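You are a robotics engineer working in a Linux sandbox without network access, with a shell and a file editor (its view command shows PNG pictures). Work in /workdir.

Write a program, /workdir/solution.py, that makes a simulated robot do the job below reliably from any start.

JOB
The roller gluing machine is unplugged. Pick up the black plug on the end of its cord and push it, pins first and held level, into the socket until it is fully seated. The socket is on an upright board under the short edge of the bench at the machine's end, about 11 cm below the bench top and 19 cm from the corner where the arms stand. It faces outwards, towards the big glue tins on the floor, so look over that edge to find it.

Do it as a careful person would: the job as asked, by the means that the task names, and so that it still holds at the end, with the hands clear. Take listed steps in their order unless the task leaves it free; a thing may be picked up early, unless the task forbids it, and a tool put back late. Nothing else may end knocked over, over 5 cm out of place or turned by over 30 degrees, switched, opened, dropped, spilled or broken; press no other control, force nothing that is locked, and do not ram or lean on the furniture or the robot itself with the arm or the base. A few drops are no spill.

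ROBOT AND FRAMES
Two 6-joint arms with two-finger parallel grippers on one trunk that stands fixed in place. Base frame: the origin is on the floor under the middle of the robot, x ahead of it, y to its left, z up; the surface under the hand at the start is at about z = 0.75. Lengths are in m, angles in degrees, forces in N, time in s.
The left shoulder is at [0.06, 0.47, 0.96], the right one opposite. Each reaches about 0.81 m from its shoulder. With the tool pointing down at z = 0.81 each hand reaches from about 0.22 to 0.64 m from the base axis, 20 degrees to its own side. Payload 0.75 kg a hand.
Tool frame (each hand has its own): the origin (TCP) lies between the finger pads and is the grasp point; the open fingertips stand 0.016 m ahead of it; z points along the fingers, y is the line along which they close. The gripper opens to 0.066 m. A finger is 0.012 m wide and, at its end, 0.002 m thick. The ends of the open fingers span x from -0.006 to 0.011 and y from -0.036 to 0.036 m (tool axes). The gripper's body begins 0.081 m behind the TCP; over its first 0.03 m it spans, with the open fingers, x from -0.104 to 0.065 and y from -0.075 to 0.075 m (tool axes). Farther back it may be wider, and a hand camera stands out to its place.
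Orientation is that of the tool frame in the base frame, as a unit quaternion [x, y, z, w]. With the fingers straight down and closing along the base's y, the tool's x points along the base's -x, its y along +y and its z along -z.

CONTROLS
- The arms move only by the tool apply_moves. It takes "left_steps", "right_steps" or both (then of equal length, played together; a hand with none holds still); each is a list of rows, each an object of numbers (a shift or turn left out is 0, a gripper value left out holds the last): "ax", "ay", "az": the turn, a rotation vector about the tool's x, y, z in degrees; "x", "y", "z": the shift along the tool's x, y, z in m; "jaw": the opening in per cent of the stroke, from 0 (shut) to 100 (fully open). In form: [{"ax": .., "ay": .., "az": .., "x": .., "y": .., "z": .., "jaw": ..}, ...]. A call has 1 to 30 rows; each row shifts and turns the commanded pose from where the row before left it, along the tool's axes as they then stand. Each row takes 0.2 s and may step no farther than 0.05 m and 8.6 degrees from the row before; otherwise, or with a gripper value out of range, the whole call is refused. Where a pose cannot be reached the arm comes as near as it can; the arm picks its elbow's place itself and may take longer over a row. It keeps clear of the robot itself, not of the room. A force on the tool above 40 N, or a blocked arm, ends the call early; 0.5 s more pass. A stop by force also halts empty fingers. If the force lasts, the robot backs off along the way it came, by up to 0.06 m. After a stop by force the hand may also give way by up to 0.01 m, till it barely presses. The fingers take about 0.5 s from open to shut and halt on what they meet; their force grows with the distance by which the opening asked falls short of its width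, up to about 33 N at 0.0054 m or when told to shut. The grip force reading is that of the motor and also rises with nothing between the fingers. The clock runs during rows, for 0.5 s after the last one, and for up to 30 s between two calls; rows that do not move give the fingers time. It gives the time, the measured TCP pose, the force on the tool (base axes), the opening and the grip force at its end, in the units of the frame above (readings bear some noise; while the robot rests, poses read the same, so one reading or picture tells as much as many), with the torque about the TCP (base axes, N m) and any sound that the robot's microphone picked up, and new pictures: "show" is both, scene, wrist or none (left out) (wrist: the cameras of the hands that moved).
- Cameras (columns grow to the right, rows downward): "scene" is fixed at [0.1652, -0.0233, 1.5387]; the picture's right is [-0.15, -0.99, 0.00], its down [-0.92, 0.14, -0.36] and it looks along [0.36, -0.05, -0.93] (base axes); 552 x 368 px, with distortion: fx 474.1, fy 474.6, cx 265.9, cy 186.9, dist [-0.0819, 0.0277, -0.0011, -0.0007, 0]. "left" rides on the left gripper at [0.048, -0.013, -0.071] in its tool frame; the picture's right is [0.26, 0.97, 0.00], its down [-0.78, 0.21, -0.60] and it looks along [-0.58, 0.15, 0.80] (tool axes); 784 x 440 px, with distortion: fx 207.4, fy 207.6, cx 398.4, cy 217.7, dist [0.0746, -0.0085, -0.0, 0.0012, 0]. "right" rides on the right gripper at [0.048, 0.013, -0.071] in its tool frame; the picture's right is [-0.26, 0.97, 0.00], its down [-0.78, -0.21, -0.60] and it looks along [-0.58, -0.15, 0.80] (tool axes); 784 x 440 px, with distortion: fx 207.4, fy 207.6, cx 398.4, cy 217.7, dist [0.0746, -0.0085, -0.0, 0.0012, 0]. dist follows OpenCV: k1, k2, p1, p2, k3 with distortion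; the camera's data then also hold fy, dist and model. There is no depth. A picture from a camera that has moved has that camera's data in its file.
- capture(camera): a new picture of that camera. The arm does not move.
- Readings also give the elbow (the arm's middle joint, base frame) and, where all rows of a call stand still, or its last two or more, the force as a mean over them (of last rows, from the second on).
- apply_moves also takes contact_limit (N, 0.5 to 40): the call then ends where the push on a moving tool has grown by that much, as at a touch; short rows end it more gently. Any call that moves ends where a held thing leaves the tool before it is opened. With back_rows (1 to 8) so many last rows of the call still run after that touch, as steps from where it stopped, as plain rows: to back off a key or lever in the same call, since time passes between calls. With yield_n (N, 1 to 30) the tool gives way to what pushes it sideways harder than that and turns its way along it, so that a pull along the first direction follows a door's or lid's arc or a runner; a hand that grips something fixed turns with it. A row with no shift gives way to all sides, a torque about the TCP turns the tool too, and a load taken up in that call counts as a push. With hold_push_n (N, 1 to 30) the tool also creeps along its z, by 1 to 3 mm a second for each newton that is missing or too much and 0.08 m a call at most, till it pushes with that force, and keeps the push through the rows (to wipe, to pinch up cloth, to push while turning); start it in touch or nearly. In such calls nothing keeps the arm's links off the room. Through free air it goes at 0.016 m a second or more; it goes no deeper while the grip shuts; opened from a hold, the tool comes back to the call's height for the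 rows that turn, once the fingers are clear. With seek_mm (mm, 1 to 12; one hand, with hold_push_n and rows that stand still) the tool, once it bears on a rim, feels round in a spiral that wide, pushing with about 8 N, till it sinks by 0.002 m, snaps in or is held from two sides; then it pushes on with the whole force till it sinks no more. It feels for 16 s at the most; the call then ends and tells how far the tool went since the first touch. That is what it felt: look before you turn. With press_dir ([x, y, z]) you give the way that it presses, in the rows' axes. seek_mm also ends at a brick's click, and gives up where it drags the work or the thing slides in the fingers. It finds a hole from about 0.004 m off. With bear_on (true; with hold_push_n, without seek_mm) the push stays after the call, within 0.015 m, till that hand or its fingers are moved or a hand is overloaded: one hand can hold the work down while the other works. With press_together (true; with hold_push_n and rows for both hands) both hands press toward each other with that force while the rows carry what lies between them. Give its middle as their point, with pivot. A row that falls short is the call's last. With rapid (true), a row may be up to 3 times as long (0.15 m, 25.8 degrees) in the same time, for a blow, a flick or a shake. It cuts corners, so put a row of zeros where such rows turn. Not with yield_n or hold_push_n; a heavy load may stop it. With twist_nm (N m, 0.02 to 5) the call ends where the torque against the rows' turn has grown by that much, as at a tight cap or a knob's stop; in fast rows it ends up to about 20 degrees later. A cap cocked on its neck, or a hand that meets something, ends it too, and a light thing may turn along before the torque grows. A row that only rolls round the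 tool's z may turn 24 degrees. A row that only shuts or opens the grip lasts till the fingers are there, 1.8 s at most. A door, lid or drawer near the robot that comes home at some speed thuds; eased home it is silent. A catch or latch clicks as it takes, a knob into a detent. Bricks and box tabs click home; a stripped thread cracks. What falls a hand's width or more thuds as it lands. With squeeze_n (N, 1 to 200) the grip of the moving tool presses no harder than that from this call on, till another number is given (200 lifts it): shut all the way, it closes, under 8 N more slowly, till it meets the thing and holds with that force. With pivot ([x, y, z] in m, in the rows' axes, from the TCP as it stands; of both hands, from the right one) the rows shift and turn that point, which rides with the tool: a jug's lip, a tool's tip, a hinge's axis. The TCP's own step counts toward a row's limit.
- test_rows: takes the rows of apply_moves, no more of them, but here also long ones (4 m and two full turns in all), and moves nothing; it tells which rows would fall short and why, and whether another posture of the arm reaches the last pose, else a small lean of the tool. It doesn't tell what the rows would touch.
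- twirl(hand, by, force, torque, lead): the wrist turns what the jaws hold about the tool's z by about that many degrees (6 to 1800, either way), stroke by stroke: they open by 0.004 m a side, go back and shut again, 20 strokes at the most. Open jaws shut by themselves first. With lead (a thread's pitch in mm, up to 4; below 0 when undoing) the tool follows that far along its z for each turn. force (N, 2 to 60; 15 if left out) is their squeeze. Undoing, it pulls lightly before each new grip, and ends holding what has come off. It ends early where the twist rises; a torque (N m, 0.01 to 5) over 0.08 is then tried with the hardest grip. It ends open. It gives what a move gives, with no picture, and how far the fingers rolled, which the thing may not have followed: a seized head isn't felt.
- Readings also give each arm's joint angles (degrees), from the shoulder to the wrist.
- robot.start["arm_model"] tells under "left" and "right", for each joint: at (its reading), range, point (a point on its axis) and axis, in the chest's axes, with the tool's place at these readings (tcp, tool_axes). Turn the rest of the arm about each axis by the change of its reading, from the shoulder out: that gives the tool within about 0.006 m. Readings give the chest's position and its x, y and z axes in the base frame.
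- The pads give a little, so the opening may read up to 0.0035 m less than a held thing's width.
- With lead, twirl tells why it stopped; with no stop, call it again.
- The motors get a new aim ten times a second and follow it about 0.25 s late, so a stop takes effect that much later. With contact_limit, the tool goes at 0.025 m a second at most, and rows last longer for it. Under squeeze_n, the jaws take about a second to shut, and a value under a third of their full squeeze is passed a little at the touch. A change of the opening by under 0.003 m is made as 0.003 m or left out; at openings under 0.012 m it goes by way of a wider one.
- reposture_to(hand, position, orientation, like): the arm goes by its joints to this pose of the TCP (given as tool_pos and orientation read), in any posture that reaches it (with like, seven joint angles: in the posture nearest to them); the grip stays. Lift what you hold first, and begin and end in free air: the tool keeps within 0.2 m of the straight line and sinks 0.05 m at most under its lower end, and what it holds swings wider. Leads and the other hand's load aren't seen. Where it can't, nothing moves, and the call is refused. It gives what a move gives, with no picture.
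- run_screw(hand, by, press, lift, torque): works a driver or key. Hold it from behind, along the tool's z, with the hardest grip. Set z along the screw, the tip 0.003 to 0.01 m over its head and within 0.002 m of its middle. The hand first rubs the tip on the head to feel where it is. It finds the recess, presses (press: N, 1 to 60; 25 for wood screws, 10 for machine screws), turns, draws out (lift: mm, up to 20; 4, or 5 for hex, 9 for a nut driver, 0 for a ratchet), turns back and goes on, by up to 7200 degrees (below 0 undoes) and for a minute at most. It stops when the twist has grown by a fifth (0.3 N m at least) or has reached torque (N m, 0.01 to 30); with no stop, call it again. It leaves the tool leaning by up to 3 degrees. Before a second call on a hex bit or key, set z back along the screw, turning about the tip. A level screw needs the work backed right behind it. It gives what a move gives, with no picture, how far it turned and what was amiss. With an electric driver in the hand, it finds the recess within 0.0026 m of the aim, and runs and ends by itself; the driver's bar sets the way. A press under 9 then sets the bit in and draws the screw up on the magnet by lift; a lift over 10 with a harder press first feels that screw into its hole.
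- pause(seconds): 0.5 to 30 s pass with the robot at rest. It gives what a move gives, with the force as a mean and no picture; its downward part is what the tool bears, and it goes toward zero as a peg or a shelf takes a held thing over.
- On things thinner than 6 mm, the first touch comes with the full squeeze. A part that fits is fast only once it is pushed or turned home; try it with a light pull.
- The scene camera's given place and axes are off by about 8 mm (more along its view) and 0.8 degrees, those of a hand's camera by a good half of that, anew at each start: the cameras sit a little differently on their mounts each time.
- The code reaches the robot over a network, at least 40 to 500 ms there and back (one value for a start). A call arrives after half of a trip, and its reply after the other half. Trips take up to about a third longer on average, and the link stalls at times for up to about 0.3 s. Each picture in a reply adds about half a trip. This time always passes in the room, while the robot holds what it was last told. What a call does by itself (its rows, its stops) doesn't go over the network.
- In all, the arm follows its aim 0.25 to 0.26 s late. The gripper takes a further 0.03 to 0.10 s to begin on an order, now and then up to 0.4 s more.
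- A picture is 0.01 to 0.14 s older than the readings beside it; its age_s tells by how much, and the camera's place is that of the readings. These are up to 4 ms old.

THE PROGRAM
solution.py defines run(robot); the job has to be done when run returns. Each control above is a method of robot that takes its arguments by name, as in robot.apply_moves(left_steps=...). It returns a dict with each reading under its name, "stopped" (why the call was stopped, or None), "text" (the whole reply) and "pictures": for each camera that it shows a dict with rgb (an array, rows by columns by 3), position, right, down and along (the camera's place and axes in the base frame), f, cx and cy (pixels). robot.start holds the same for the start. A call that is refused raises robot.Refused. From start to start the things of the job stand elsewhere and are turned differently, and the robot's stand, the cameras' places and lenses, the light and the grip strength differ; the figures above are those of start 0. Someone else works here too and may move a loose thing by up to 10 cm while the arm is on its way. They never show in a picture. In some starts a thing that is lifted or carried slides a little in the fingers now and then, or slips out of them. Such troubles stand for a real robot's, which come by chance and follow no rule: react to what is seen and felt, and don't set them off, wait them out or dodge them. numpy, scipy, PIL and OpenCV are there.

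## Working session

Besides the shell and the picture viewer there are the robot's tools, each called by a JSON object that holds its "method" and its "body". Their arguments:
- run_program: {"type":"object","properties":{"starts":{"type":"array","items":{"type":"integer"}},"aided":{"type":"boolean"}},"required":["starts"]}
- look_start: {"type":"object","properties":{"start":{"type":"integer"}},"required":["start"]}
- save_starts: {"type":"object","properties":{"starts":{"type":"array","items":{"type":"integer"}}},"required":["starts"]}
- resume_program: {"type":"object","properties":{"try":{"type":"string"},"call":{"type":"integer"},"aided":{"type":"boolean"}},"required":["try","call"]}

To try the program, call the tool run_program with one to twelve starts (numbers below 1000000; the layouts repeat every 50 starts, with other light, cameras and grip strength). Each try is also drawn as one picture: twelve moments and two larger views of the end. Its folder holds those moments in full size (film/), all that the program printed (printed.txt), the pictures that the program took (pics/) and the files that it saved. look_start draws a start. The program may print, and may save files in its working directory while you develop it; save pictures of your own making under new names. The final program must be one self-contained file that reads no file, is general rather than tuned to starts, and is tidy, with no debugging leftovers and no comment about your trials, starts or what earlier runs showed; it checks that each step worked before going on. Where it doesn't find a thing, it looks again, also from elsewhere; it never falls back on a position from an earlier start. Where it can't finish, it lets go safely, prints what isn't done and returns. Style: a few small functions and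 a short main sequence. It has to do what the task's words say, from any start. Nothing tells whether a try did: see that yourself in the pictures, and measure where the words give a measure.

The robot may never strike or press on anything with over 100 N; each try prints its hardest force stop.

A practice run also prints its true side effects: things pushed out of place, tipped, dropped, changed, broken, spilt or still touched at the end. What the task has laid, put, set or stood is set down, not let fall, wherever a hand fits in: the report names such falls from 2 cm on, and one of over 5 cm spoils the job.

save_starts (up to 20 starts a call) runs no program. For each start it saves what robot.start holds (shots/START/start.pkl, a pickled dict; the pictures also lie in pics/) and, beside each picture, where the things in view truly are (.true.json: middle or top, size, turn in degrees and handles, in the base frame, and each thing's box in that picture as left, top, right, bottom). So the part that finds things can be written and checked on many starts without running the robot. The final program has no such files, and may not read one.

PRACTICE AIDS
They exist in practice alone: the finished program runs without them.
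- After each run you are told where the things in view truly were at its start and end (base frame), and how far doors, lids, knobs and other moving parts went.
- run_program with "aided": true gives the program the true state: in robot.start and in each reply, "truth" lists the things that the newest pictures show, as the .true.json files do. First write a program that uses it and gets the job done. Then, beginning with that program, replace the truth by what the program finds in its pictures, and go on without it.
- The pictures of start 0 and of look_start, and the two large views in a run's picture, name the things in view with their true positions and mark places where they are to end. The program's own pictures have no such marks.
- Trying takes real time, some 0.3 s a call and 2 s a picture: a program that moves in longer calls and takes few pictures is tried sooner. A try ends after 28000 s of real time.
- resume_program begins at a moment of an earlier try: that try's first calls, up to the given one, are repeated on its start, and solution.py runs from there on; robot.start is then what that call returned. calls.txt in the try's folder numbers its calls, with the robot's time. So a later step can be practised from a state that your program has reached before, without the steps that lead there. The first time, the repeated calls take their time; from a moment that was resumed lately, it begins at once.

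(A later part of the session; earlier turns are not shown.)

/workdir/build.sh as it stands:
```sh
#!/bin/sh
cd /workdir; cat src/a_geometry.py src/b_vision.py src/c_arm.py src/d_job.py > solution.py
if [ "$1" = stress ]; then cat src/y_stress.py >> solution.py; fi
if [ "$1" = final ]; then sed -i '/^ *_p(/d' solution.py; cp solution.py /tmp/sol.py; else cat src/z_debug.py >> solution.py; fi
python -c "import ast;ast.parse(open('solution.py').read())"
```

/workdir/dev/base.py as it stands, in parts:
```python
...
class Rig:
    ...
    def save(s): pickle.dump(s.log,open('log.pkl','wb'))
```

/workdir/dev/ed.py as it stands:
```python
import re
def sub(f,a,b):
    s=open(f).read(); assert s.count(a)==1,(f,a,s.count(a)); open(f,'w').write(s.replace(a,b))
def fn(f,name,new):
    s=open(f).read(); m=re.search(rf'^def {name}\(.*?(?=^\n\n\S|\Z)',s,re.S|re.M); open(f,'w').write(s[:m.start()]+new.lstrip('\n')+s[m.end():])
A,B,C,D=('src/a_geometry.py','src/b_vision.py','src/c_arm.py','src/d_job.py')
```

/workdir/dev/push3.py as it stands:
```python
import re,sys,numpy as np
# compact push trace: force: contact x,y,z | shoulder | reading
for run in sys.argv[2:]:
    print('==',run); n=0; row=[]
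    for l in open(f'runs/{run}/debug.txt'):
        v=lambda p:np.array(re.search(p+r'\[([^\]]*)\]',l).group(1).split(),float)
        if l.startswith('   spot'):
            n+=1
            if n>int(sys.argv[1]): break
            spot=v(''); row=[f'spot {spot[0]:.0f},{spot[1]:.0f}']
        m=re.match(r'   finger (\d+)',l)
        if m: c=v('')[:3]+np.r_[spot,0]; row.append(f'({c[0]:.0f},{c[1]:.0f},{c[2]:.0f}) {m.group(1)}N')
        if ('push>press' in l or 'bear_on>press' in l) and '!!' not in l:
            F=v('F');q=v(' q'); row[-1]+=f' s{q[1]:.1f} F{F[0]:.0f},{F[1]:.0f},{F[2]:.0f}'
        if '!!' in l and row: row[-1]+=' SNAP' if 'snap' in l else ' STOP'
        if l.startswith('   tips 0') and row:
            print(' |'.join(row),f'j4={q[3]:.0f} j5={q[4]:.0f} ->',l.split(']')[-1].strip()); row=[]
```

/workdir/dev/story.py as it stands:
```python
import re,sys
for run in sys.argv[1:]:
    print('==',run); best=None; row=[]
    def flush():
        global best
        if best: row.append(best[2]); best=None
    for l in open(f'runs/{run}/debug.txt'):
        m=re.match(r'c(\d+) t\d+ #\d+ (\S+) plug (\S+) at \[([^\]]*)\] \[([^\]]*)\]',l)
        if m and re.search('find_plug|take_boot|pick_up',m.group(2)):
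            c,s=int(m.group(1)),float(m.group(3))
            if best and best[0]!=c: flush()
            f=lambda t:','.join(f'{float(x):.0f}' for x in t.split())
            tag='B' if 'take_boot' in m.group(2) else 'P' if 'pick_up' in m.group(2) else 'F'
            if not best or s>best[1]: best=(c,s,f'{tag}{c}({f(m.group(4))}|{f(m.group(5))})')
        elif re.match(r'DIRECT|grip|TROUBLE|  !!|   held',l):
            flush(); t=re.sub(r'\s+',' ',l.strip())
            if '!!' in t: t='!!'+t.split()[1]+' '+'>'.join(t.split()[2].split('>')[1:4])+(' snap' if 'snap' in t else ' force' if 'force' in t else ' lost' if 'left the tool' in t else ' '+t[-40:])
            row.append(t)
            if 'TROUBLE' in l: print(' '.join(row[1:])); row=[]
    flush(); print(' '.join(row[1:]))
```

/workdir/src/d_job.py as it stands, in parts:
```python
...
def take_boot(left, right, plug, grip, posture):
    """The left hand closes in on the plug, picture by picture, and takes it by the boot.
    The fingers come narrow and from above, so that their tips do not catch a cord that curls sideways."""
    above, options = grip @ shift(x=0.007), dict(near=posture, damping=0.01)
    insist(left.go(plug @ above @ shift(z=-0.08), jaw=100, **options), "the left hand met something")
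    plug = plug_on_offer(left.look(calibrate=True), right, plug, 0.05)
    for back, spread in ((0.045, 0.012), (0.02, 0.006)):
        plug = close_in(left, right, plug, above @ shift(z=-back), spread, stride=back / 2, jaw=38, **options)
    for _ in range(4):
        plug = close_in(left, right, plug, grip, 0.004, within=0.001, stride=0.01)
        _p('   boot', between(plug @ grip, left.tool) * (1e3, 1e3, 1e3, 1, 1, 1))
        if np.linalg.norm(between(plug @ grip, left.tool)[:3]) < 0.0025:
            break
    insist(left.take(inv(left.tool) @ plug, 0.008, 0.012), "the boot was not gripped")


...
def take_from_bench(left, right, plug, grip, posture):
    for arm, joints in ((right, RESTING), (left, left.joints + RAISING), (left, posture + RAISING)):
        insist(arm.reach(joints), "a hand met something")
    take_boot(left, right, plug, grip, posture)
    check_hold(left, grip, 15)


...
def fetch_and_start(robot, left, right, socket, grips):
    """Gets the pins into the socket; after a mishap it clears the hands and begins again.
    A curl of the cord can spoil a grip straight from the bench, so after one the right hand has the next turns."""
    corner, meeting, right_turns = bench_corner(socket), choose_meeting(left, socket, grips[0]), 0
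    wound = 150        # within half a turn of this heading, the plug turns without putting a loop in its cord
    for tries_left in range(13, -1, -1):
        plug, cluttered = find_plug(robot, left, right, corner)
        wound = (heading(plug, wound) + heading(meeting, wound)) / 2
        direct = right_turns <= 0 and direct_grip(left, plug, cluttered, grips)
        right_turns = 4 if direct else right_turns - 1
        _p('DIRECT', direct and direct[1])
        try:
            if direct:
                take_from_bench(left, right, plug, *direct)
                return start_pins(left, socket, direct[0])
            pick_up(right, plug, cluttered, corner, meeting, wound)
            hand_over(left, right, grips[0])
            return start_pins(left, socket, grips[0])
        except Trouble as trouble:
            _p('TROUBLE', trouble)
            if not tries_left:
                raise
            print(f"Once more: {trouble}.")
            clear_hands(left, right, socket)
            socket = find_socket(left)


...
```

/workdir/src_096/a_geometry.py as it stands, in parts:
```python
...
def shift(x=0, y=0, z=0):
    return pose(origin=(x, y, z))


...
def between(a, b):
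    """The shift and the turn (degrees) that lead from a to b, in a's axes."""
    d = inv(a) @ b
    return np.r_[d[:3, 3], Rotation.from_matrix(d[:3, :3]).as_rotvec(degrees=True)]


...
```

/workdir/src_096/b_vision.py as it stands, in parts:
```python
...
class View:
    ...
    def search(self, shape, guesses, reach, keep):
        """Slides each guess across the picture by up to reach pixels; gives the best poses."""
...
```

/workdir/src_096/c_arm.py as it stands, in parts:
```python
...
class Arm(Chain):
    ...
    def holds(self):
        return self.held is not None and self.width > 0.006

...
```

```bash
cd /workdir && python dev/story.py 097_start1503 | head -80; grep -n -E "DIRECT|grip|TROUBLE|boot" runs/097_start1503/printed.txt | head -60
```

```text
== 097_start1503
F6(448,-60,766|-57,-47,-5) DIRECT [ 58.6 60.3 44.1 -10.4 54.7 -57.3] B12(449,-54,771|-52,-45,4) B14(449,-54,772|-53,-46,3) B16(449,-54,772|-52,-44,5) B22(449,-58,773|-50,-44,5) B28(451,-67,772|-53,-46,3) B34(454,-79,773|-60,-47,2) B40(453,-88,773|-65,-46,3) TROUBLE the boot was not gripped
F54(457,-102,769|-70,-48,-4) DIRECT False grip lean -60 side -0 flip 1 [ 45.4 45. 77.9 -9.3 47.7 -152.4] [ 53.2 34.7 91.6 -9.1 40.2 -150.5] False P57(463,-102,772|-73,-50,-5) P59(462,-101,772|-72,-49,-4) TROUBLE the plug had to be put within better reach
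F82(391,-75,765|-80,-46,-8) DIRECT False grip lean -30 side 12 flip -1 [44.7 56. 57.4 12.7 78.1 33.7] [ 54.3 29.1 114.1 -121.5 11.1 149.2] False P85(390,-77,772|-75,-45,-1) P87(390,-76,771|-75,-46,-2) TROUBLE the plug had to be put within better reach
F109(402,-62,766|-68,-46,-5) DIRECT False grip lean -30 side -0 flip -1 [48.4 68.5 32.1 3.3 95.6 23. ] [ 56. 29.4 112.2 -97.4 13.5 112.9] False P112(405,-64,773|-65,-45,-2) P114(404,-64,773|-64,-46,-2) TROUBLE the plug had to be put within better reach
F140(400,-67,766|-68,-47,-5) DIRECT False grip lean -30 side -0 flip -1 [48.2 66.7 35.8 3.4 94.2 22.9] [ 56.1 29.5 112.1 -96.9 13.7 112.6] False P143(402,-69,774|-66,-46,-2) P145(402,-69,773|-65,-46,-2) TROUBLE the plug had to be put within better reach
F167(399,-69,767|-58,-47,1) DIRECT [ 62.5 56.9 50.3 -9.8 54.5 -60.1] B173(401,-63,771|-62,-46,2) B175(400,-63,772|-60,-43,6) B177(400,-63,773|-61,-45,5) B182(403,-66,774|-63,-43,4) B188(404,-68,773|-59,-46,4) B192(406,-71,773|-58,-45,4) B198(407,-74,773|-56,-46,4) held [-0.5 1.5 -1.1 1.7 -5. 1.8] held [ 0. 2.9 -2.5 1.5 -5.7 1.7] !!242 push>bear_on>press snap
1:Once more: the boot was not gripped.
```

View /workdir/runs/097_start1503/film.png

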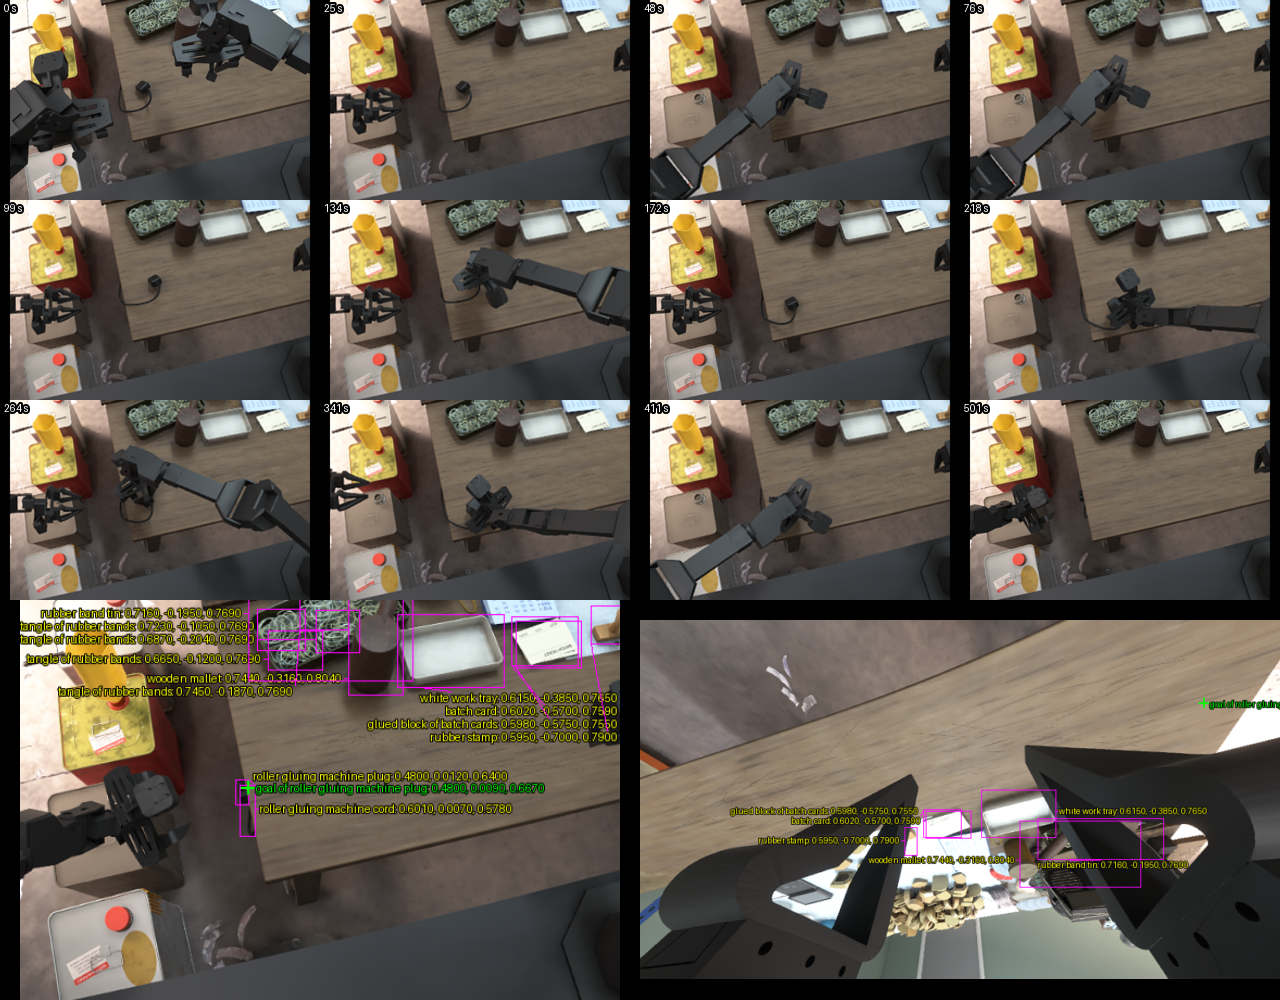

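```bash
cd /workdir && ls runs/097_start1503 runs/097_start1503/pics | head -40; grep -n -E "boot" runs/097_start1503/debug.txt | head -20; python - <<'E'
from PIL import Image
import glob
fs=sorted(glob.glob('runs/097_start1503/pics/*left.png'))
print(fs[:14])
E
```

```text
runs/097_start1503:
calls.txt
debug.txt
film
film.png
log.pkl
pics
printed.txt
solution.py

runs/097_start1503/pics:
000_left.json
000_left.png
000_right.json
000_right.png
000_scene.json
000_scene.png
004_left.json
004_left.png
005_scene.json
005_scene.png
007_right.json
007_right.png
017_left.json
017_left.png
019_left.json
019_left.png
022_left.json
022_left.png
029_left.json
029_left.png
037_left.json
037_left.png
044_left.json
044_left.png
051_left.json
051_left.png
067_left.json
067_left.png
068_scene.json
17:  c11 fetch_and_start>take_from_bench>take_boot>go>reach>lead_to left p[403.4 -48.3 869.9] q[ 59.3  46.3  57.2 -10.7  55.7 -56.9] lag[ 0.  -2.4  1.   0.1  0.   0.1] w66.1 F[ 14.  -22.4  -3.2] {'jaw': 100}
18:c12 t37 #9 fetch_and_start>take_from_bench>take_boot>look tips 0.89 at [403.9 -53.8 868.2] [-120.4   22.9  177.6] d [-4.9  3.2  3.9 -0.2 -0.1  0.3] (0.2s) 
19:c12 t37 #10 fetch_and_start>take_from_bench>take_boot>plug_on_offer plug 0.78 at [448.8 -53.7 771.4] [-51.6 -44.7   3.7] d [-3.8 -1.3  7.5  2.5  4.7  3.5] (2.0s) 
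20:  c13 fetch_and_start>take_from_bench>take_boot>close_in>go>reach>lead_to left p[419.9 -54.4 845.9] q[ 58.7  57.4  39.5 -10.9  68.  -60.1] lag[-0.2  0.5 -0.4 -0.1  0.1 -0.3] w25.2 F[-16.4  25.5  -0.8] {'stride': 0.0225, 'jaw': 38}
21:c14 t42 #11 fetch_and_start>take_from_bench>take_boot>close_in>plug_on_offer plug 0.78 at [448.6 -53.8 772. ] [-53.  -45.8   2.9] d [ 0.  -0.5  0.3 -1.1  0.2 -1. ] (0.2s) 
22:  c15 fetch_and_start>take_from_bench>take_boot>close_in>go>reach>lead_to left p[427.8 -58.9 823.8] q[ 57.8  60.5  37.7  -9.5  65.6 -61.8] lag[-0.2 -0.1  0.9  0.1 -1.2 -0.2] w25.2 F[-15.3  24.1   1.1] {'stride': 0.01, 'jaw': 38}
23:c16 t45 #12 fetch_and_start>take_from_bench>take_boot>close_in>plug_on_offer plug 0.79 at [448.7 -54.3 772.5] [-51.6 -44.5   4.7] d [ 0.4 -0.6  0.2  1.2  0.8  1. ] (0.2s) 
24:  c17 fetch_and_start>take_from_bench>take_boot>close_in>go>reach>lead_to left p[427.  -66.8 803.7] q[ 58.6  66.8  28.9 -10.3  69.4 -62. ] lag[ 0.3  0.6 -0.4 -0.2 -0.   0.2] w25.2 F[-15.7  27.6   2.7] {'stride': 0.01}
25:  c18 fetch_and_start>take_from_bench>take_boot>close_in>go>reach>lead_to left p[428.3 -69.6 803.7] q[ 58.7  67.5  27.6 -10.5  69.4 -62. ] lag[ 0.3  0.   0.6 -0.  -1.   0.2] w25.2 F[-15.   25.2   2.6] {'stride': 0.01}
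26:  c19 fetch_and_start>take_from_bench>take_boot>close_in>go>reach>lead_to left p[426.4 -70.8 801.2] q[ 58.8  67.4  28.3 -10.5  68.7 -62. ] lag[ 0.2 -2.5  0.7 -0.1 -0.4  0.2] w25.2 F[  9.6 -15.   -6.4] {'stride': 0.01}
27:  c20 fetch_and_start>take_from_bench>take_boot>close_in>go>reach>lead_to left p[424.1 -69.5 803.1] q[ 59.   66.8  29.1 -10.5  69.  -61.9] lag[ 0.1 -2.  -0.1 -0.1  0.3  0.1] w25.2 F[ 16.9 -28.   -5. ] {'stride': 0.01}
28:  c21 fetch_and_start>take_from_bench>take_boot>close_in>go>reach>lead_to left p[426.9 -68.9 803.4] q[ 58.7  67.4  27.8 -10.5  69.7 -61.8] lag[-0.2 -0.1  0.8 -0.1 -0.3  0.1] w25.2 F[-8.7 14.8  2.7] {'stride': 0.01}
29:c22 t53 #13 fetch_and_start>take_from_bench>take_boot>close_in>plug_on_offer plug 0.76 at [448.8 -58.3 773.1] [-49.9 -44.3   5.4] d [ 3.3 -2.1 -0.9  0.1 -0.4  1.2] (0.2s) 
30:   boot [ 4.2 -3.3  0.2 -0.8 -1.   0.9]
31:  c23 fetch_and_start>take_from_bench>take_boot>close_in>go>reach>lead_to left p[425.7 -73.6 802.1] q[ 59.1  70.3  22.3 -10.6  72.4 -61.4] lag[ 0.2 -0.4  1.2 -0.3 -0.8  0.5] w25.2 F[-12.8  23.2   1.8] {'stride': 0.01}
32:  c24 fetch_and_start>take_from_bench>take_boot>close_in>go>reach>lead_to left p[427.3 -77.6 811.6] q[ 59.3  71.   19.2 -10.8  73.7 -61.2] lag[ 0.1 -3.4  4.5 -0.1 -2.7  0.3] w25.2 F[-5.8  9.6 -4. ] {'stride': 0.01}
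33:  c25 fetch_and_start>take_from_bench>take_boot>close_in>go>reach>lead_to left p[430.  -79.6 817.4] q[ 59.1  70.4  19.5 -10.7  72.9 -61.6] lag[-0.2 -4.1  4.3 -0.2 -2.3  0.7] w25.2 F[ 10.3 -19.4  -4.9] {'stride': 0.01}
34:  c26 fetch_and_start>take_from_bench>take_boot>close_in>go>reach>lead_to left p[430.  -78.3 816.8] q[ 59.   69.2  22.  -10.8  71.6 -61.3] lag[-0.2 -3.   1.8 -0.1 -1.   0.4] w25.2 F[ 15.8 -26.7  -4.2] {'stride': 0.01}
35:  c27 fetch_and_start>take_from_bench>take_boot>close_in>go>reach>lead_to left p[429.1 -75.6 806.3] q[ 59.   70.3  21.7 -10.8  72.  -61. ] lag[-0.1 -0.7  2.2 -0.1 -1.3  0.1] w25.2 F[-6.9 12.1  3.9] {'stride': 0.01}
36:c28 t60 #14 fetch_and_start>take_from_bench>take_boot>close_in>plug_on_offer plug 0.75 at [451.4 -67.4 772.4] [-52.7 -45.9   3.4] d [ 8.9 -2.3 -2.4 -1.4 -0.1 -2. ] (0.2s) 
['runs/097_start1503/pics/000_left.png', 'runs/097_start1503/pics/004_left.png', 'runs/097_start1503/pics/017_left.png', 'runs/097_start1503/pics/019_left.png', 'runs/097_start1503/pics/022_left.png', 'runs/097_start1503/pics/029_left.png', 'runs/097_start1503/pics/037_left.png', 'runs/097_start1503/pics/044_left.png', 'runs/097_start1503/pics/051_left.png', 'runs/097_start1503/pics/067_left.png', 'runs/097_start1503/pics/101_left.png', 'runs/097_start1503/pics/133_left.png', 'runs/097_start1503/pics/168_left.png', 'runs/097_start1503/pics/198_left.png']
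```

```bash
cd /workdir && sed -n 36,58p runs/097_start1503/debug.txt | cut -c1-260; python - <<'E'
from PIL import Image
ims=[Image.open(f'runs/097_start1503/pics/{n}_left.png').crop((260,80,520,320)).resize((520,480),Image.LANCZOS) for n in ('019','022','029','037','044','051')]
o=Image.new('RGB',(1560,960))
for i,m in enumerate(ims): o.paste(m,((i%3)*520,(i//3)*480))
o=o.point(lambda v:int(255*(v/255)**0.6))
o.save('/tmp/a.png')
E
```

```text
c28 t60 #14 fetch_and_start>take_from_bench>take_boot>close_in>plug_on_offer plug 0.75 at [451.4 -67.4 772.4] [-52.7 -45.9   3.4] d [ 8.9 -2.3 -2.4 -1.4 -0.1 -2. ] (0.2s) 
   boot [ 4.7 -3.  -2.9 -1.   1.2 -0.7]
  c29 fetch_and_start>take_from_bench>take_boot>close_in>go>reach>lead_to left p[431.2 -81.2 805.1] q[ 58.6  70.7  21.2  -9.1  70.2 -62.6] lag[-0.1 -1.1  1.8 -0.1 -1.5  0.2] w25.2 F[-11.9  16.7   1.2] {'stride': 0.01}
  c30 fetch_and_start>take_from_bench>take_boot>close_in>go>reach>lead_to left p[431.7 -85.4 812.6] q[ 58.7  70.9  19.5  -9.   70.6 -62.9] lag[ 0.3 -3.9  3.5 -0.2 -1.9  0.5] w25.2 F[ 15.2 -22.7  -6.4] {'stride': 0.01}
  c31 fetch_and_start>take_from_bench>take_boot>close_in>go>reach>lead_to left p[431.5 -86.9 820.2] q[ 58.8  71.   18.   -9.   71.7 -63. ] lag[ 0.2 -4.3  5.  -0.2 -3.   0.6] w25.2 F[ 0.5  2.  -6.5] {'stride': 0.01}
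  c32 fetch_and_start>take_from_bench>take_boot>close_in>go>reach>lead_to left p[433.  -86.1 818. ] q[ 58.6  70.1  20.3  -9.   70.1 -62.9] lag[-0.1 -3.4  2.8 -0.2 -1.4  0.5] w25.2 F[ 14. -24.  -5.] {'stride': 0.01}
  c33 fetch_and_start>take_from_bench>take_boot>close_in>go>reach>lead_to left p[429.1 -84.8 808.2] q[ 58.9  70.6  20.9  -9.   70.1 -62.5] lag[ 0.1 -0.8  2.2 -0.1 -1.4  0.2] w25.2 F[-13.2  22.1   2.2] {'stride': 0.01}
c34 t69 #15 fetch_and_start>take_from_bench>take_boot>close_in>plug_on_offer plug 0.74 at [454.2 -79.2 772.7] [-60.2 -46.6   2.3] d [11.3 -3.6 -2.6 -0.4  4.3 -5.2] (0.2s) 
   boot [ 2.8 -3.7 -4.2 -1.8  1.8 -5.9]
  c35 fetch_and_start>take_from_bench>take_boot>close_in>go>reach>lead_to left p[432.4 -91.2 808.7] q[ 58.3  71.   20.3  -6.8  68.1 -69.6] lag[-0.2 -1.2  1.9  0.4 -1.5 -0.2] w25.2 F[-10.1  16.6   2.6] {'stride': 0.01}
  c36 fetch_and_start>take_from_bench>take_boot>close_in>go>reach>lead_to left p[434.7 -94.3 818.5] q[ 58.2  71.   18.8  -6.4  68.5 -70. ] lag[-0.1 -3.7  3.4  0.  -1.8  0.2] w25.2 F[  7.1 -12.2  -5. ] {'stride': 0.01}
  c37 fetch_and_start>take_from_bench>take_boot>close_in>go>reach>lead_to left p[434.7 -94.3 818.5] q[ 58.2  71.   18.8  -6.4  68.5 -70. ] lag[-0.1 -3.8  3.4  0.  -1.8  0.2] w25.2 F[  7.1 -11.4  -5.6] {'stride': 0.01}
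  c38 fetch_and_start>take_from_bench>take_boot>close_in>go>reach>lead_to left p[434.7 -94.3 818.5] q[ 58.2  71.   18.8  -6.4  68.5 -70. ] lag[-0.1 -3.8  3.4  0.  -1.8  0.2] w25.2 F[  7.1 -11.5  -5.5] {'stride': 0.01}
  c39 fetch_and_start>take_from_bench>take_boot>close_in>go>reach>lead_to left p[434.7 -94.3 818.5] q[ 58.2  71.   18.8  -6.4  68.5 -70. ] lag[-0.1 -3.8  3.4  0.  -1.8  0.2] w25.2 F[  7.2 -11.5  -5.6] {'stride': 0.01}
c40 t76 #16 fetch_and_start>take_from_bench>take_boot>close_in>plug_on_offer plug 0.77 at [452.6 -88.3 772.9] [-64.8 -45.6   2.8] d [ 7.3 -4.3 -3.9  1.1  3.9 -3.2] (0.2s) 
   boot [  7.1   6.5 -12.2  -4.   -0.4  -5.1]
  c41 fetch_and_start>take_from_bench>take_boot>take>grip left p[434.7 -94.3 818.5] q[ 58.2  71.   18.6  -6.4  68.6 -70.1] lag[-0.1 -3.8  3.5  0.  -1.9  0.3] w0.0 F[ 10.2 -16.7  -5.4] {'jaw': 0, 'rest': 2}
TROUBLE the boot was not gripped
  c42 fetch_and_start>clear_hands>grip left p[434.7 -94.3 818.9] q[ 58.2  70.5  19.7  -6.4  67.9 -70. ] lag[-0.1 -3.3  2.4  0.  -1.3  0.2] w29.9 F[ 13.4 -22.1  -5. ] {'jaw': 45, 'rest': 2}
  c43 fetch_and_start>clear_hands>go>reach>lead_to left p[420.8 -84.5 877.6] q[ 58.8  63.3  22.2  -6.4  74.7 -70.1] lag[ 0.1 -3.   1.7 -0.  -0.6  0.2] w29.9 F[ 16.  -24.4  -1.9] {'stride': 0.015}
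  c44 fetch_and_start>clear_hands>reach>lead_to left p[ 421.5  -86.1 1023.9] q[ 58.9  53.   17.6  -6.5  77.7 -70.2] lag[-0.  -4.9  6.3  0.1 -3.6  0.1] w29.9 F[-1.7  2.1 -5.1] 
  c45 fetch_and_start>clear_hands>reach>lead_to left p[ 331.4  450.9 1012.2] q[  3.2 -18.5 118.5   1.2  75.7   2.6] lag[ 0.7 -0.9  0.4 -1.2  0.3  1.4] w29.9 F[12.2 -0.9  2.6] 
  c46 fetch_and_start>clear_hands>grip right p[ 329.9 -449.5 1005.2] q[  3.8 -16.8 118.3   0.7  76.7   3.4] lag[ 0.2 -1.   0.3 -0.7  0.4  0.6] w66.1 F[12.8  1.9  1.4] {'jaw': 100, 'rest': 2}
```

View /tmp/a.png

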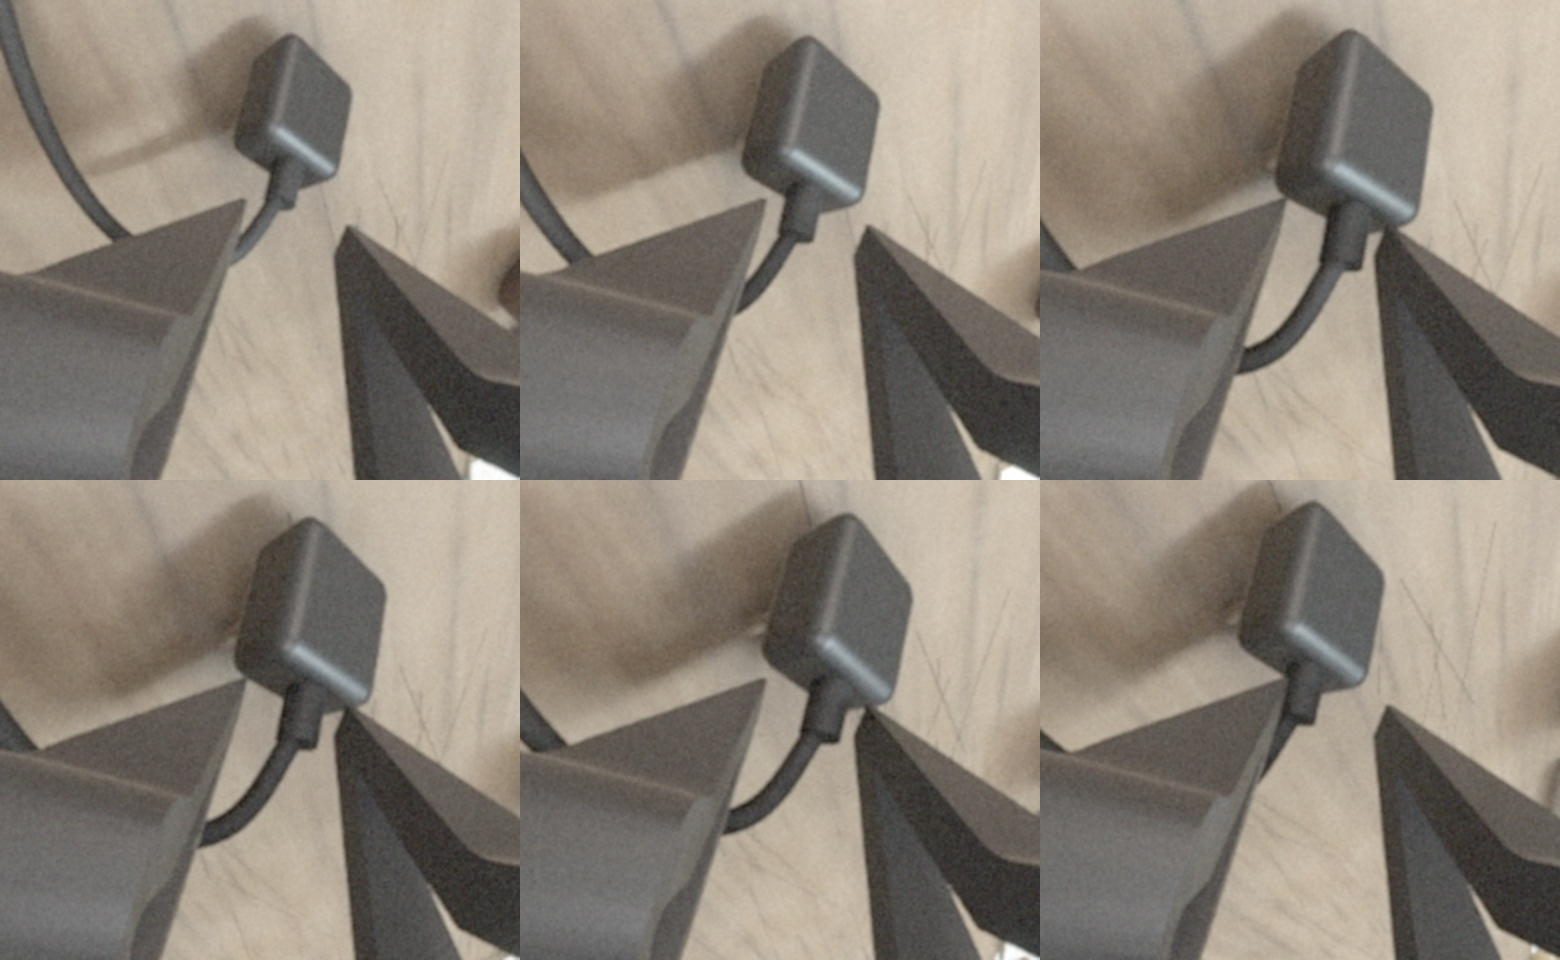

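```bash
cd /workdir && cat > dev/directs.py <<'E'
import glob,re,sys
for f in sorted(glob.glob('runs/*/debug.txt')):
    n=int(f.split('/')[1][:3])
    if n<int(sys.argv[1]): continue
    L=open(f).read().splitlines()
    on=False
    for l in L:
        if l.startswith('DIRECT'):
            on = 'False' not in l and 'None' not in l
            if on: print('\n'+f.split('/')[1], l[7:].replace('  ',' '), end=' ')
        elif on:
            if l.startswith('   boot'):
                v=re.findall(r'-?\d+\.\d*',l); print('b(%s,%s,%s)'%tuple(v[:3]), end=' ')
            elif 'plug_on_offer plug' in l:
                m=re.search(r'at \[([^\]]*)\]',l); v=m.group(1).split(); last=v
                print('@%.0f,%.0f'%(float(v[0]),float(v[1])), end=' ')
            elif l.startswith('   held'):
                print('HELD',' '.join(re.findall(r'-?\d+\.\d*',l)), end=''); on=False
            elif l.startswith('TROUBLE'):
                print(l, end=''); on=False
print()
E
python dev/directs.py 68
```

```text
070_start603 [ 63.5 50.7 64.5 -8.2 40.6 -72.8] @384,-70 @384,-70 @384,-70 @384,-73 b(1.7,-1.6,0.9) @385,-76 b(1.6,-0.,-2.3) @384,-78 b(1.5,-1.3,0.6) HELD -1.3 -0.8 -0.8 0.1 -3.4 1.5
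070_start608 [ 62.4 49.5 66.5 -18.  42.6 -41.5] @409,-35 @408,-36 @407,-36 @407,-37 b(1.9,-2.2,1.3) @407,-40 b(4.5,-4.8,-2.) @408,-44 b(2.4,-2.4,-0.8) @409,-44 b(1.1,-1.1,0.4) HELD -1.1 -0.1 0.4 1.6 -6.6 1.
081_start803 [ 58.  57.3 50.3 -9.1 47.9 -54.2] @448,-54 @448,-54 @449,-54 @449,-55 b(0.3,-1.6,0.9) HELD -3.3 -0.5 1.6 1.6 -2.4 2.9
081_start803 [ 62.4 58.8 46.3 -11.3 59. -60.7] @404,-59 @404,-59 @404,-60 @406,-60 b(-0.2,-1.4,-0.8) HELD -2.4 1.2 0.5 2. -3.9 3.3
091_start1103 [ 57.3 57.4 49.6 -5.9 48.8 -56.3] @449,-54 @449,-54 @449,-54 @449,-54 b(-0.4,-0.4,0.5) HELD -2.1 0.2 0.3 1. -3. 1.8
091_start1108 [ 62.5 51.5 61.8 -17.3 47.9 -41.6] @408,-34 @406,-34 @406,-36 @407,-39 b(2.7,-2.4,-0.5) @408,-41 b(1.7,-2.6,-1.4) @408,-46 b(3.9,-2.7,-0.2) @411,-48 b(0.4,-1.5,-1.6) HELD -1.1 0.2 -1.1 0.5 -2.7 1.5
095_start148 [ 64.9 50.5 65.4 -34.1 43.5 -27.3] @407,-54 @410,-53 @421,-45 @422,-51 b(15.6,9.5,-2.6) TROUBLE the plug has turned away
095_start148 [ 55.7 59.2 45.9 -9.2 54.8 -40.5] @448,-50 @447,-50 @444,-48 @442,-53 b(11.9,10.1,-0.1) @444,-57 b(12.,12.,-6.5) TROUBLE the plug has turned away
095_start148 [ 66.9 45.7 80.6 -56.4 28.3 -9.3] @388,-59 @390,-59 @399,-49 TROUBLE the plug has turned away
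095_start148 [ 68.1 48.6 79.8 -74.4 36.4 16. ] @409,-39 @412,-40 @415,-46 TROUBLE the plug has turned away
095_start148 [ 61.7 59.8 42. -10.2 62.7 -58.6] @402,-77 @403,-75 @400,-77 @429,-52 TROUBLE the plug is not where it should be
095_start198 [ 64.7 50.5 65.4 -34.  43. -28. ] @408,-56 @411,-53 @419,-48 @424,-45 b(7.9,14.7,-9.) TROUBLE the plug has turned away
095_start198 [ 68.  54.7 66.8 -62.9 48.3  9.2] @426,-35 @430,-36 @431,-22 TROUBLE the plug has turned away
095_start198 [ 66.1 43.8 85.2 -62.7 23.7  0.3] @384,-52 @386,-51 @397,-45 @410,-44 b(12.8,8.9,-16.4) TROUBLE the plug has turned away
095_start198 [ 62.2 46.9 74. -40.8 34.3 -7. ] @425,-34 @425,-32 @426,-19 TROUBLE the plug has turned away
095_start198 [ 61.  58.5 44.3 -7.6 62. -62. ] @399,-74 @399,-72 @397,-70 @396,-64 b(10.1,9.1,-1.7) @399,-64 b(9.5,11.2,-8.1) TROUBLE the plug has turned away
095_start48 [ 62.9 48.9 66.1 -24.7 40.5 -32.8] @409,-56 @410,-53 @418,-47 TROUBLE the plug has turned away
095_start48 [ 60.4 58.2 45.  -5.6 60.7 -62.1] @400,-74 @399,-72 @396,-67 @395,-62 b(11.2,8.4,-0.8) @388,-63 b(39.1,19.7,2.4) TROUBLE the plug has turned away
095_start98 [ 64.  48.3 70.9 -37.  37. -24.8] @409,-56 @411,-54 @408,-58 TROUBLE the plug has turned away
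095_start98 [ 59.6 56.5 47.6 -2.9 59.5 -64.6] @399,-74 @399,-72 @396,-69 @396,-71 b(13.5,4.9,-2.6) TROUBLE the left hand met something
096_start148 [ 64.9 50.5 65.3 -34.  43.5 -27.5] @407,-54 @410,-52 @419,-46 TROUBLE the plug turned away from the fingers
096_start198 [ 63.8 53.2 58.4 -26.8 50. -33.1] @409,-58 @410,-54 @412,-59 TROUBLE the plug turned away from the fingers
096_start248 [ 61.9 57.1 48.1 -17.1 60. -37.2] @410,-60 @408,-54 @418,-55 TROUBLE the plug is not where it should be
096_start48 [ 62.9 48.9 66.1 -24.7 40.5 -32.8] @409,-55 @410,-52 @417,-52 TROUBLE the plug turned away from the fingers
096_start98 [ 63.8 48.3 70.6 -35.7 37.2 -26. ] @409,-56 @410,-54 @417,-49 TROUBLE the plug turned away from the fingers
097_start1503 [ 58.6 60.3 44.1 -10.4 54.7 -57.3] @449,-54 @449,-54 @449,-54 @449,-58 b(4.2,-3.3,0.2) @451,-67 b(4.7,-3.,-2.9) @454,-79 b(2.8,-3.7,-4.2) @453,-88 b(7.1,6.5,-12.2) TROUBLE the boot was not gripped
097_start1503 [ 62.5 56.9 50.3 -9.8 54.5 -60.1] @401,-63 @400,-63 @400,-63 @403,-66 b(0.9,-2.6,-0.5) @404,-68 b(0.7,-2.6,-1.9) @406,-71 b(1.5,-3.3,-2.4) @407,-74 b(0.6,-2.2,-1.9) HELD -0.5 1.5 -1.1 1.7 -5. 1.8
097_start1508 [ 62.7 53.4 57.4 -16.4 52.5 -38.6] @409,-34 @407,-34 @407,-35 @407,-37 b(1.,-1.2,-0.2) HELD -0.3 0.3 -1.5 0.7 -5.1 1.2
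097_start1553 [ 59.  60.5 43.9 -12.4 54.6 -57.6] @450,-53 @449,-53 @449,-53 @449,-54 b(2.7,0.1,-1.2) @449,-55 b(1.9,-0.5,-0.2) HELD -0.8 -0.7 -1.1 1. -3.6 1.7
097_start1558 [ 62.2 49.2 66.8 -18.5 42.5 -41.2] @408,-34 @406,-35 @406,-35 @406,-37 b(1.7,-1.,0.4) HELD -1. -1. -1.2 0.7 -3.1 1.8
```

```bash
cd /workdir && python - <<'E'
exec(open('dev/ed.py').read())
sub(D,'''    The fingers come narrow and from above, so that their tips do not catch a cord that curls sideways."""
    above, options = grip @ shift(x=0.007), dict(near=posture, damping=0.01)
''','''    The fingers come narrow and from above, so that their tips do not catch a cord that curls sideways.
    They centre a plug that lies loose, which finer corrections would only push along."""
    above, options = grip @ shift(x=0.007), dict(near=posture, damping=0.01)
    leeway = 0.0025 if right.holds() else (0.005, 0.008, 0.0025)
''')
sub(D,'''        if np.linalg.norm(between(plug @ grip, left.tool)[:3]) < 0.0025:''','''        if np.linalg.norm(between(plug @ grip, left.tool)[:3] / leeway) < 1:''')
sub(D,'''                take_from_bench(left, right, plug, *direct)
''','''                take_from_bench(left, right, plug, *direct)
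                right_turns = 0
''')
sub(D,'''    A curl of the cord can spoil a grip straight from the bench, so after one the right hand has the next turns."""''','''    A curl of the cord can spoil a grip straight from the bench; the right hand then has the next turns."""''')
E
./build.sh && cp -r src src_098 && python dev/push3.py 8 096_start198 | cut -c1-220 | head -90
```

```text
== 096_start198
spot -0,-0 |(-1,1,39) 6N s60.1 F-5,9,8 |(-2,-1,36) 12N s60.3 F-8,18,14 |(0,-4,31) 17N s60.6 F-6,28,16 |(4,-4,30) 20N s60.7 F-5,32,16 |(7,-5,29) 22N s60.7 F-5,35,17 |(8,-6,28) 24N STOP s60.8 F-1,3,1 j4=118 j5=10 -> 
spot -0,0 |(-2,0,33) 6N s60.4 F-8,13,12 |(-2,-1,30) 12N s60.4 F-7,21,15 |(2,-4,30) 17N s60.6 F-6,28,16 |(4,-4,29) 20N s60.5 F-7,30,14 |(5,-5,28) 22N s60.5 F-7,35,16 |(5,-6,28) 24N STOP s60.7 F-2,2,0 j4=124 j5=10 -> 
spot -0,0 |(-1,0,33) 6N s60.6 F-4,8,9 |(-1,-2,29) 12N s60.7 F-7,22,14 |(2,-3,28) 17N s60.7 F-7,29,14 |(4,-4,28) 20N s60.7 F-8,32,15 |(6,-6,27) 22N s60.7 F-6,35,14 |(8,-7,27) 24N STOP s60.8 F3,-0,-1 j4=128 j5=11 -> 
spot -0,-0 |(3,1,34) 6N s60.9 F-0,4,4 |(-3,0,28) 12N s60.9 F-7,24,14 |(2,-3,27) 17N s60.9 F-7,30,15 |(4,-4,26) 20N s60.9 F-6,33,15 |(6,-5,26) 22N STOP s60.9 F-6,34,16 j4=122 j5=11 -> 
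spot -0,0 |(0,2,32) 6N s61.2 F1,8,3 |(2,2,32) 12N s61.4 F-1,17,5 |(2,2,31) 17N s61.4 F-4,24,7 |(1,3,31) 20N s61.4 F-5,31,9 |(2,2,31) 22N s61.4 F-4,32,9 |(4,1,31) 24N s61.4 F-1,30,6 |(5,-0,30) 26N s61.4 F0,32,6 |(9,-3,29)
spot -0,0 |(-0,1,30) 6N s61.1 F-3,11,8 |(-1,1,29) 12N s61.2 F-5,21,11 |(-0,1,28) 17N s61.1 F-7,28,13 |(2,-0,27) 20N s61.1 F-5,30,13 |(4,-2,27) 22N s61.1 F-5,32,13 |(8,-5,26) 24N s61.1 F1,29,9 |(12,-8,24) 26N s61.1 F-2,35
spot -0,0 |(2,1,31) 6N s61.4 F0,9,3 |(1,3,30) 12N s61.5 F0,16,3 |(1,3,30) 17N s61.4 F-5,26,8 |(0,3,30) 20N s61.4 F-5,29,8 |(0,3,30) 22N s61.5 F-4,32,9 |(1,3,29) 24N SNAP s61.5 F-5,34,7 j4=126 j5=11 -> 
```

{"method": "run_program", "body": {"starts": [1503,1603,1653,1703,1608,1658]}}

```text
start 1503: the program ran to its end; ended at 124 s after 68 calls; force stops 0; side effects: none; picture: runs/098_start1503/film.png
truly, at the start (base frame, m): roller gluing machine plug middle [0.443, -0.06, 0.766], turned -55.0 degrees; socket middle [0.48, -0.002, 0.64], turned -180.0 degrees; wooden mallet middle [0.744, -0.316, 0.804], turned 151.0 degrees; tangle of rubber bands middle [0.665, -0.12, 0.769], turned 105.0 degrees; tangle of rubber bands middle [0.687, -0.204, 0.769], turned 105.0 degrees; white work tray middle [0.615, -0.385, 0.765], turned 90.0 degrees; tangle of rubber bands middle [0.709, -0.285, 0.769], turned 105.0 degrees; rubber band tin middle [0.716, -0.195, 0.769], turned 105.0 degrees; tangle of rubber bands middle [0.723, -0.105, 0.769], turned 105.0 degrees; tangle of rubber bands middle [0.745, -0.187, 0.769], turned 105.0 degrees
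truly, at the end (base frame, m): roller gluing machine plug middle [0.48, 0.012, 0.64], turned -1.0 degrees; socket middle [0.48, -0.002, 0.64], turned -180.0 degrees; roller gluing machine cord middle [0.601, 0.007, 0.578]; tangle of rubber bands middle [0.665, -0.12, 0.769], turned 105.0 degrees; tangle of rubber bands middle [0.723, -0.105, 0.769], turned 105.0 degrees; white work tray middle [0.615, -0.385, 0.765], turned 90.0 degrees; batch card middle [0.602, -0.57, 0.759], turned 99.0 degrees; glued block of batch cards middle [0.598, -0.575, 0.755], turned 92.0 degrees; tangle of rubber bands middle [0.687, -0.204, 0.769], turned 105.0 degrees; wooden mallet middle [0.744, -0.316, 0.804], turned 151.0 degrees; rubber band tin middle [0.716, -0.195, 0.769], turned 105.0 degrees; rubber stamp middle [0.595, -0.7, 0.79], turned 90.0 degrees; tangle of rubber bands middle [0.745, -0.187, 0.769], turned 105.0 degrees
The plug is seated in the socket.

start 1603: the program ran to its end; ended at 103 s after 66 calls; force stops 0; side effects: none; picture: runs/098_start1603/film.png
truly, at the start (base frame, m): roller gluing machine plug middle [0.443, -0.06, 0.766], turned -55.0 degrees; socket middle [0.48, -0.002, 0.64], turned -180.0 degrees; wooden mallet middle [0.744, -0.316, 0.804], turned 151.0 degrees; white work tray middle [0.615, -0.385, 0.765], turned 90.0 degrees; tangle of rubber bands middle [0.687, -0.204, 0.769], turned 105.0 degrees; tangle of rubber bands middle [0.665, -0.12, 0.769], turned 105.0 degrees; tangle of rubber bands middle [0.709, -0.285, 0.769], turned 105.0 degrees; rubber band tin middle [0.716, -0.195, 0.769], turned 105.0 degrees; tangle of rubber bands middle [0.745, -0.187, 0.769], turned 105.0 degrees; tangle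 of rubber bands middle [0.723, -0.105, 0.769], turned 105.0 degrees; tangle of rubber bands middle [0.767, -0.269, 0.769], turned 105.0 degrees; glue pot lid middle [0.77, -0.409, 0.834], turned 90.0 degrees; roller gluing machine cord middle [0.576, 0.002, 0.661]; batch card middle [0.602, -0.57, 0.759], turned 99.0 degrees; yellow pull ring middle [0.721, -0.459, 0.752], turned 98.0 degrees; yellow glue pot middle [0.77, -0.409, 0.793], turned 90.0 degrees
truly, at the end (base frame, m): roller gluing machine plug middle [0.48, 0.012, 0.64], turned 0.0 degrees; socket middle [0.48, -0.002, 0.64], turned -180.0 degrees; roller gluing machine cord middle [0.601, 0.007, 0.578]; white work tray middle [0.615, -0.385, 0.765], turned 90.0 degrees; batch card middle [0.602, -0.57, 0.759], turned 99.0 degrees; glued block of batch cards middle [0.598, -0.575, 0.755], turned 92.0 degrees; wooden mallet middle [0.744, -0.316, 0.804], turned 151.0 degrees; rubber band tin middle [0.716, -0.195, 0.769], turned 105.0 degrees; rubber stamp middle [0.595, -0.7, 0.79], turned 90.0 degrees
The plug is seated in the socket.

start 1653: the program ran to its end; ended at 108 s after 69 calls; force stops 0; side effects: none; picture: runs/098_start1653/film.png
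truly, at the start (base frame, m): roller gluing machine plug middle [0.443, -0.06, 0.766], turned -55.0 degrees; socket middle [0.48, -0.002, 0.64], turned -180.0 degrees; wooden mallet middle [0.745, -0.316, 0.804], turned 151.0 degrees; white work tray middle [0.615, -0.385, 0.765], turned 90.0 degrees; tangle of rubber bands middle [0.665, -0.12, 0.769], turned 105.0 degrees; tangle of rubber bands middle [0.687, -0.203, 0.769], turned 105.0 degrees
truly, at the end (base frame, m): roller gluing machine plug middle [0.48, 0.012, 0.64], turned 0.0 degrees; socket middle [0.48, -0.002, 0.64], turned -180.0 degrees; roller gluing machine cord middle [0.601, 0.007, 0.578]; tangle of rubber bands middle [0.665, -0.12, 0.769], turned 105.0 degrees; white work tray middle [0.615, -0.385, 0.765], turned 90.0 degrees; batch card middle [0.602, -0.57, 0.759], turned 99.0 degrees; glued block of batch cards middle [0.598, -0.575, 0.755], turned 92.0 degrees; tangle of rubber bands middle [0.687, -0.203, 0.769], turned 105.0 degrees; rubber band tin middle [0.716, -0.194, 0.769], turned 105.0 degrees; wooden mallet middle [0.745, -0.316, 0.804], turned 151.0 degrees; tangle of rubber bands middle [0.745, -0.187, 0.769], turned 105.0 degrees; rubber stamp middle [0.595, -0.7, 0.79], turned 90.0 degrees
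The plug is seated in the socket.

start 1703: the program ran to its end; ended at 124 s after 71 calls; force stops 0; side effects: none; picture: runs/098_start1703/film.png
truly, at the start (base frame, m): roller gluing machine plug middle [0.443, -0.06, 0.766], turned -55.0 degrees; socket middle [0.48, -0.002, 0.64], turned -180.0 degrees; wooden mallet middle [0.745, -0.316, 0.804], turned 151.0 degrees; tangle of rubber bands middle [0.665, -0.12, 0.769], turned 105.0 degrees; white work tray middle [0.615, -0.385, 0.765], turned 90.0 degrees; tangle of rubber bands middle [0.687, -0.203, 0.769], turned 105.0 degrees; tangle of rubber bands middle [0.709, -0.284, 0.769], turned 105.0 degrees; rubber band tin middle [0.716, -0.194, 0.769], turned 105.0 degrees; tangle of rubber bands middle [0.723, -0.105, 0.769], turned 105.0 degrees; tangle of rubber bands middle [0.745, -0.187, 0.769], turned 105.0 degrees; tangle of rubber bands middle [0.767, -0.269, 0.769], turned 105.0 degrees; roller gluing machine cord middle [0.576, 0.002, 0.661]; glue pot lid middle [0.77, -0.408, 0.834], turned 90.0 degrees
truly, at the end (base frame, m): roller gluing machine plug middle [0.48, 0.012, 0.64], turned 0.0 degrees; socket middle [0.48, -0.002, 0.64], turned -180.0 degrees; roller gluing machine cord middle [0.601, 0.007, 0.578]; tangle of rubber bands middle [0.665, -0.12, 0.769], turned 105.0 degrees; tangle of rubber bands middle [0.723, -0.105, 0.769], turned 105.0 degrees; white work tray middle [0.615, -0.385, 0.765], turned 90.0 degrees; batch card middle [0.602, -0.57, 0.759], turned 99.0 degrees; glued block of batch cards middle [0.598, -0.575, 0.755], turned 92.0 degrees; tangle of rubber bands middle [0.687, -0.203, 0.769], turned 105.0 degrees; wooden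 mallet middle [0.745, -0.316, 0.804], turned 151.0 degrees; rubber band tin middle [0.716, -0.194, 0.769], turned 105.0 degrees; rubber stamp middle [0.595, -0.7, 0.79], turned 90.0 degrees; tangle of rubber bands middle [0.745, -0.187, 0.769], turned 105.0 degrees
The plug is seated in the socket.

start 1608: the program ran to its end; ended at 134 s after 74 calls; force stops 0; side effects: none; picture: runs/098_start1608/film.png
truly, at the start (base frame, m): roller gluing machine plug middle [0.396, -0.041, 0.766], turned -54.0 degrees; socket middle [0.48, -0.002, 0.64], turned -180.0 degrees; wooden mallet middle [0.744, -0.316, 0.804], turned 151.0 degrees; tangle of rubber bands middle [0.665, -0.12, 0.769], turned 105.0 degrees
truly, at the end (base frame, m): roller gluing machine plug middle [0.48, 0.012, 0.64], turned 1.0 degrees; socket middle [0.48, -0.002, 0.64], turned -180.0 degrees; roller gluing machine cord middle [0.6, 0.001, 0.577]; tangle of rubber bands middle [0.665, -0.12, 0.769], turned 105.0 degrees; tangle of rubber bands middle [0.723, -0.105, 0.769], turned 105.0 degrees; white work tray middle [0.615, -0.385, 0.765], turned 90.0 degrees; batch card middle [0.602, -0.57, 0.759], turned 99.0 degrees; glued block of batch cards middle [0.598, -0.575, 0.755], turned 92.0 degrees; wooden mallet middle [0.744, -0.316, 0.804], turned 151.0 degrees; tangle of rubber bands middle [0.687, -0.204, 0.769], turned 105.0 degrees; rubber band tin middle [0.716, -0.195, 0.769], turned 105.0 degrees; rubber stamp middle [0.595, -0.7, 0.79], turned 90.0 degrees; tangle of rubber bands middle [0.745, -0.187, 0.769], turned 105.0 degrees
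The plug is seated in the socket.

start 1658: the program ran to its end; ended at 101 s after 68 calls; force stops 0; side effects: none; picture: runs/098_start1658/film.png
truly, at the start (base frame, m): roller gluing machine plug middle [0.396, -0.041, 0.766], turned -54.0 degrees; socket middle [0.48, -0.002, 0.64], turned -180.0 degrees; wooden mallet middle [0.744, -0.316, 0.804], turned 151.0 degrees; tangle of rubber bands middle [0.665, -0.12, 0.769], turned 105.0 degrees
truly, at the end (base frame, m): roller gluing machine plug middle [0.48, 0.012, 0.64], turned 1.0 degrees; socket middle [0.48, -0.002, 0.64], turned -180.0 degrees; roller gluing machine cord middle [0.6, 0.001, 0.577]; white work tray middle [0.615, -0.385, 0.765], turned 90.0 degrees; batch card middle [0.602, -0.57, 0.759], turned 99.0 degrees; glued block of batch cards middle [0.598, -0.575, 0.755], turned 92.0 degrees; wooden mallet middle [0.744, -0.316, 0.804], turned 151.0 degrees; rubber band tin middle [0.716, -0.195, 0.769], turned 105.0 degrees; rubber stamp middle [0.595, -0.7, 0.79], turned 90.0 degrees
The plug is seated in the socket.
```

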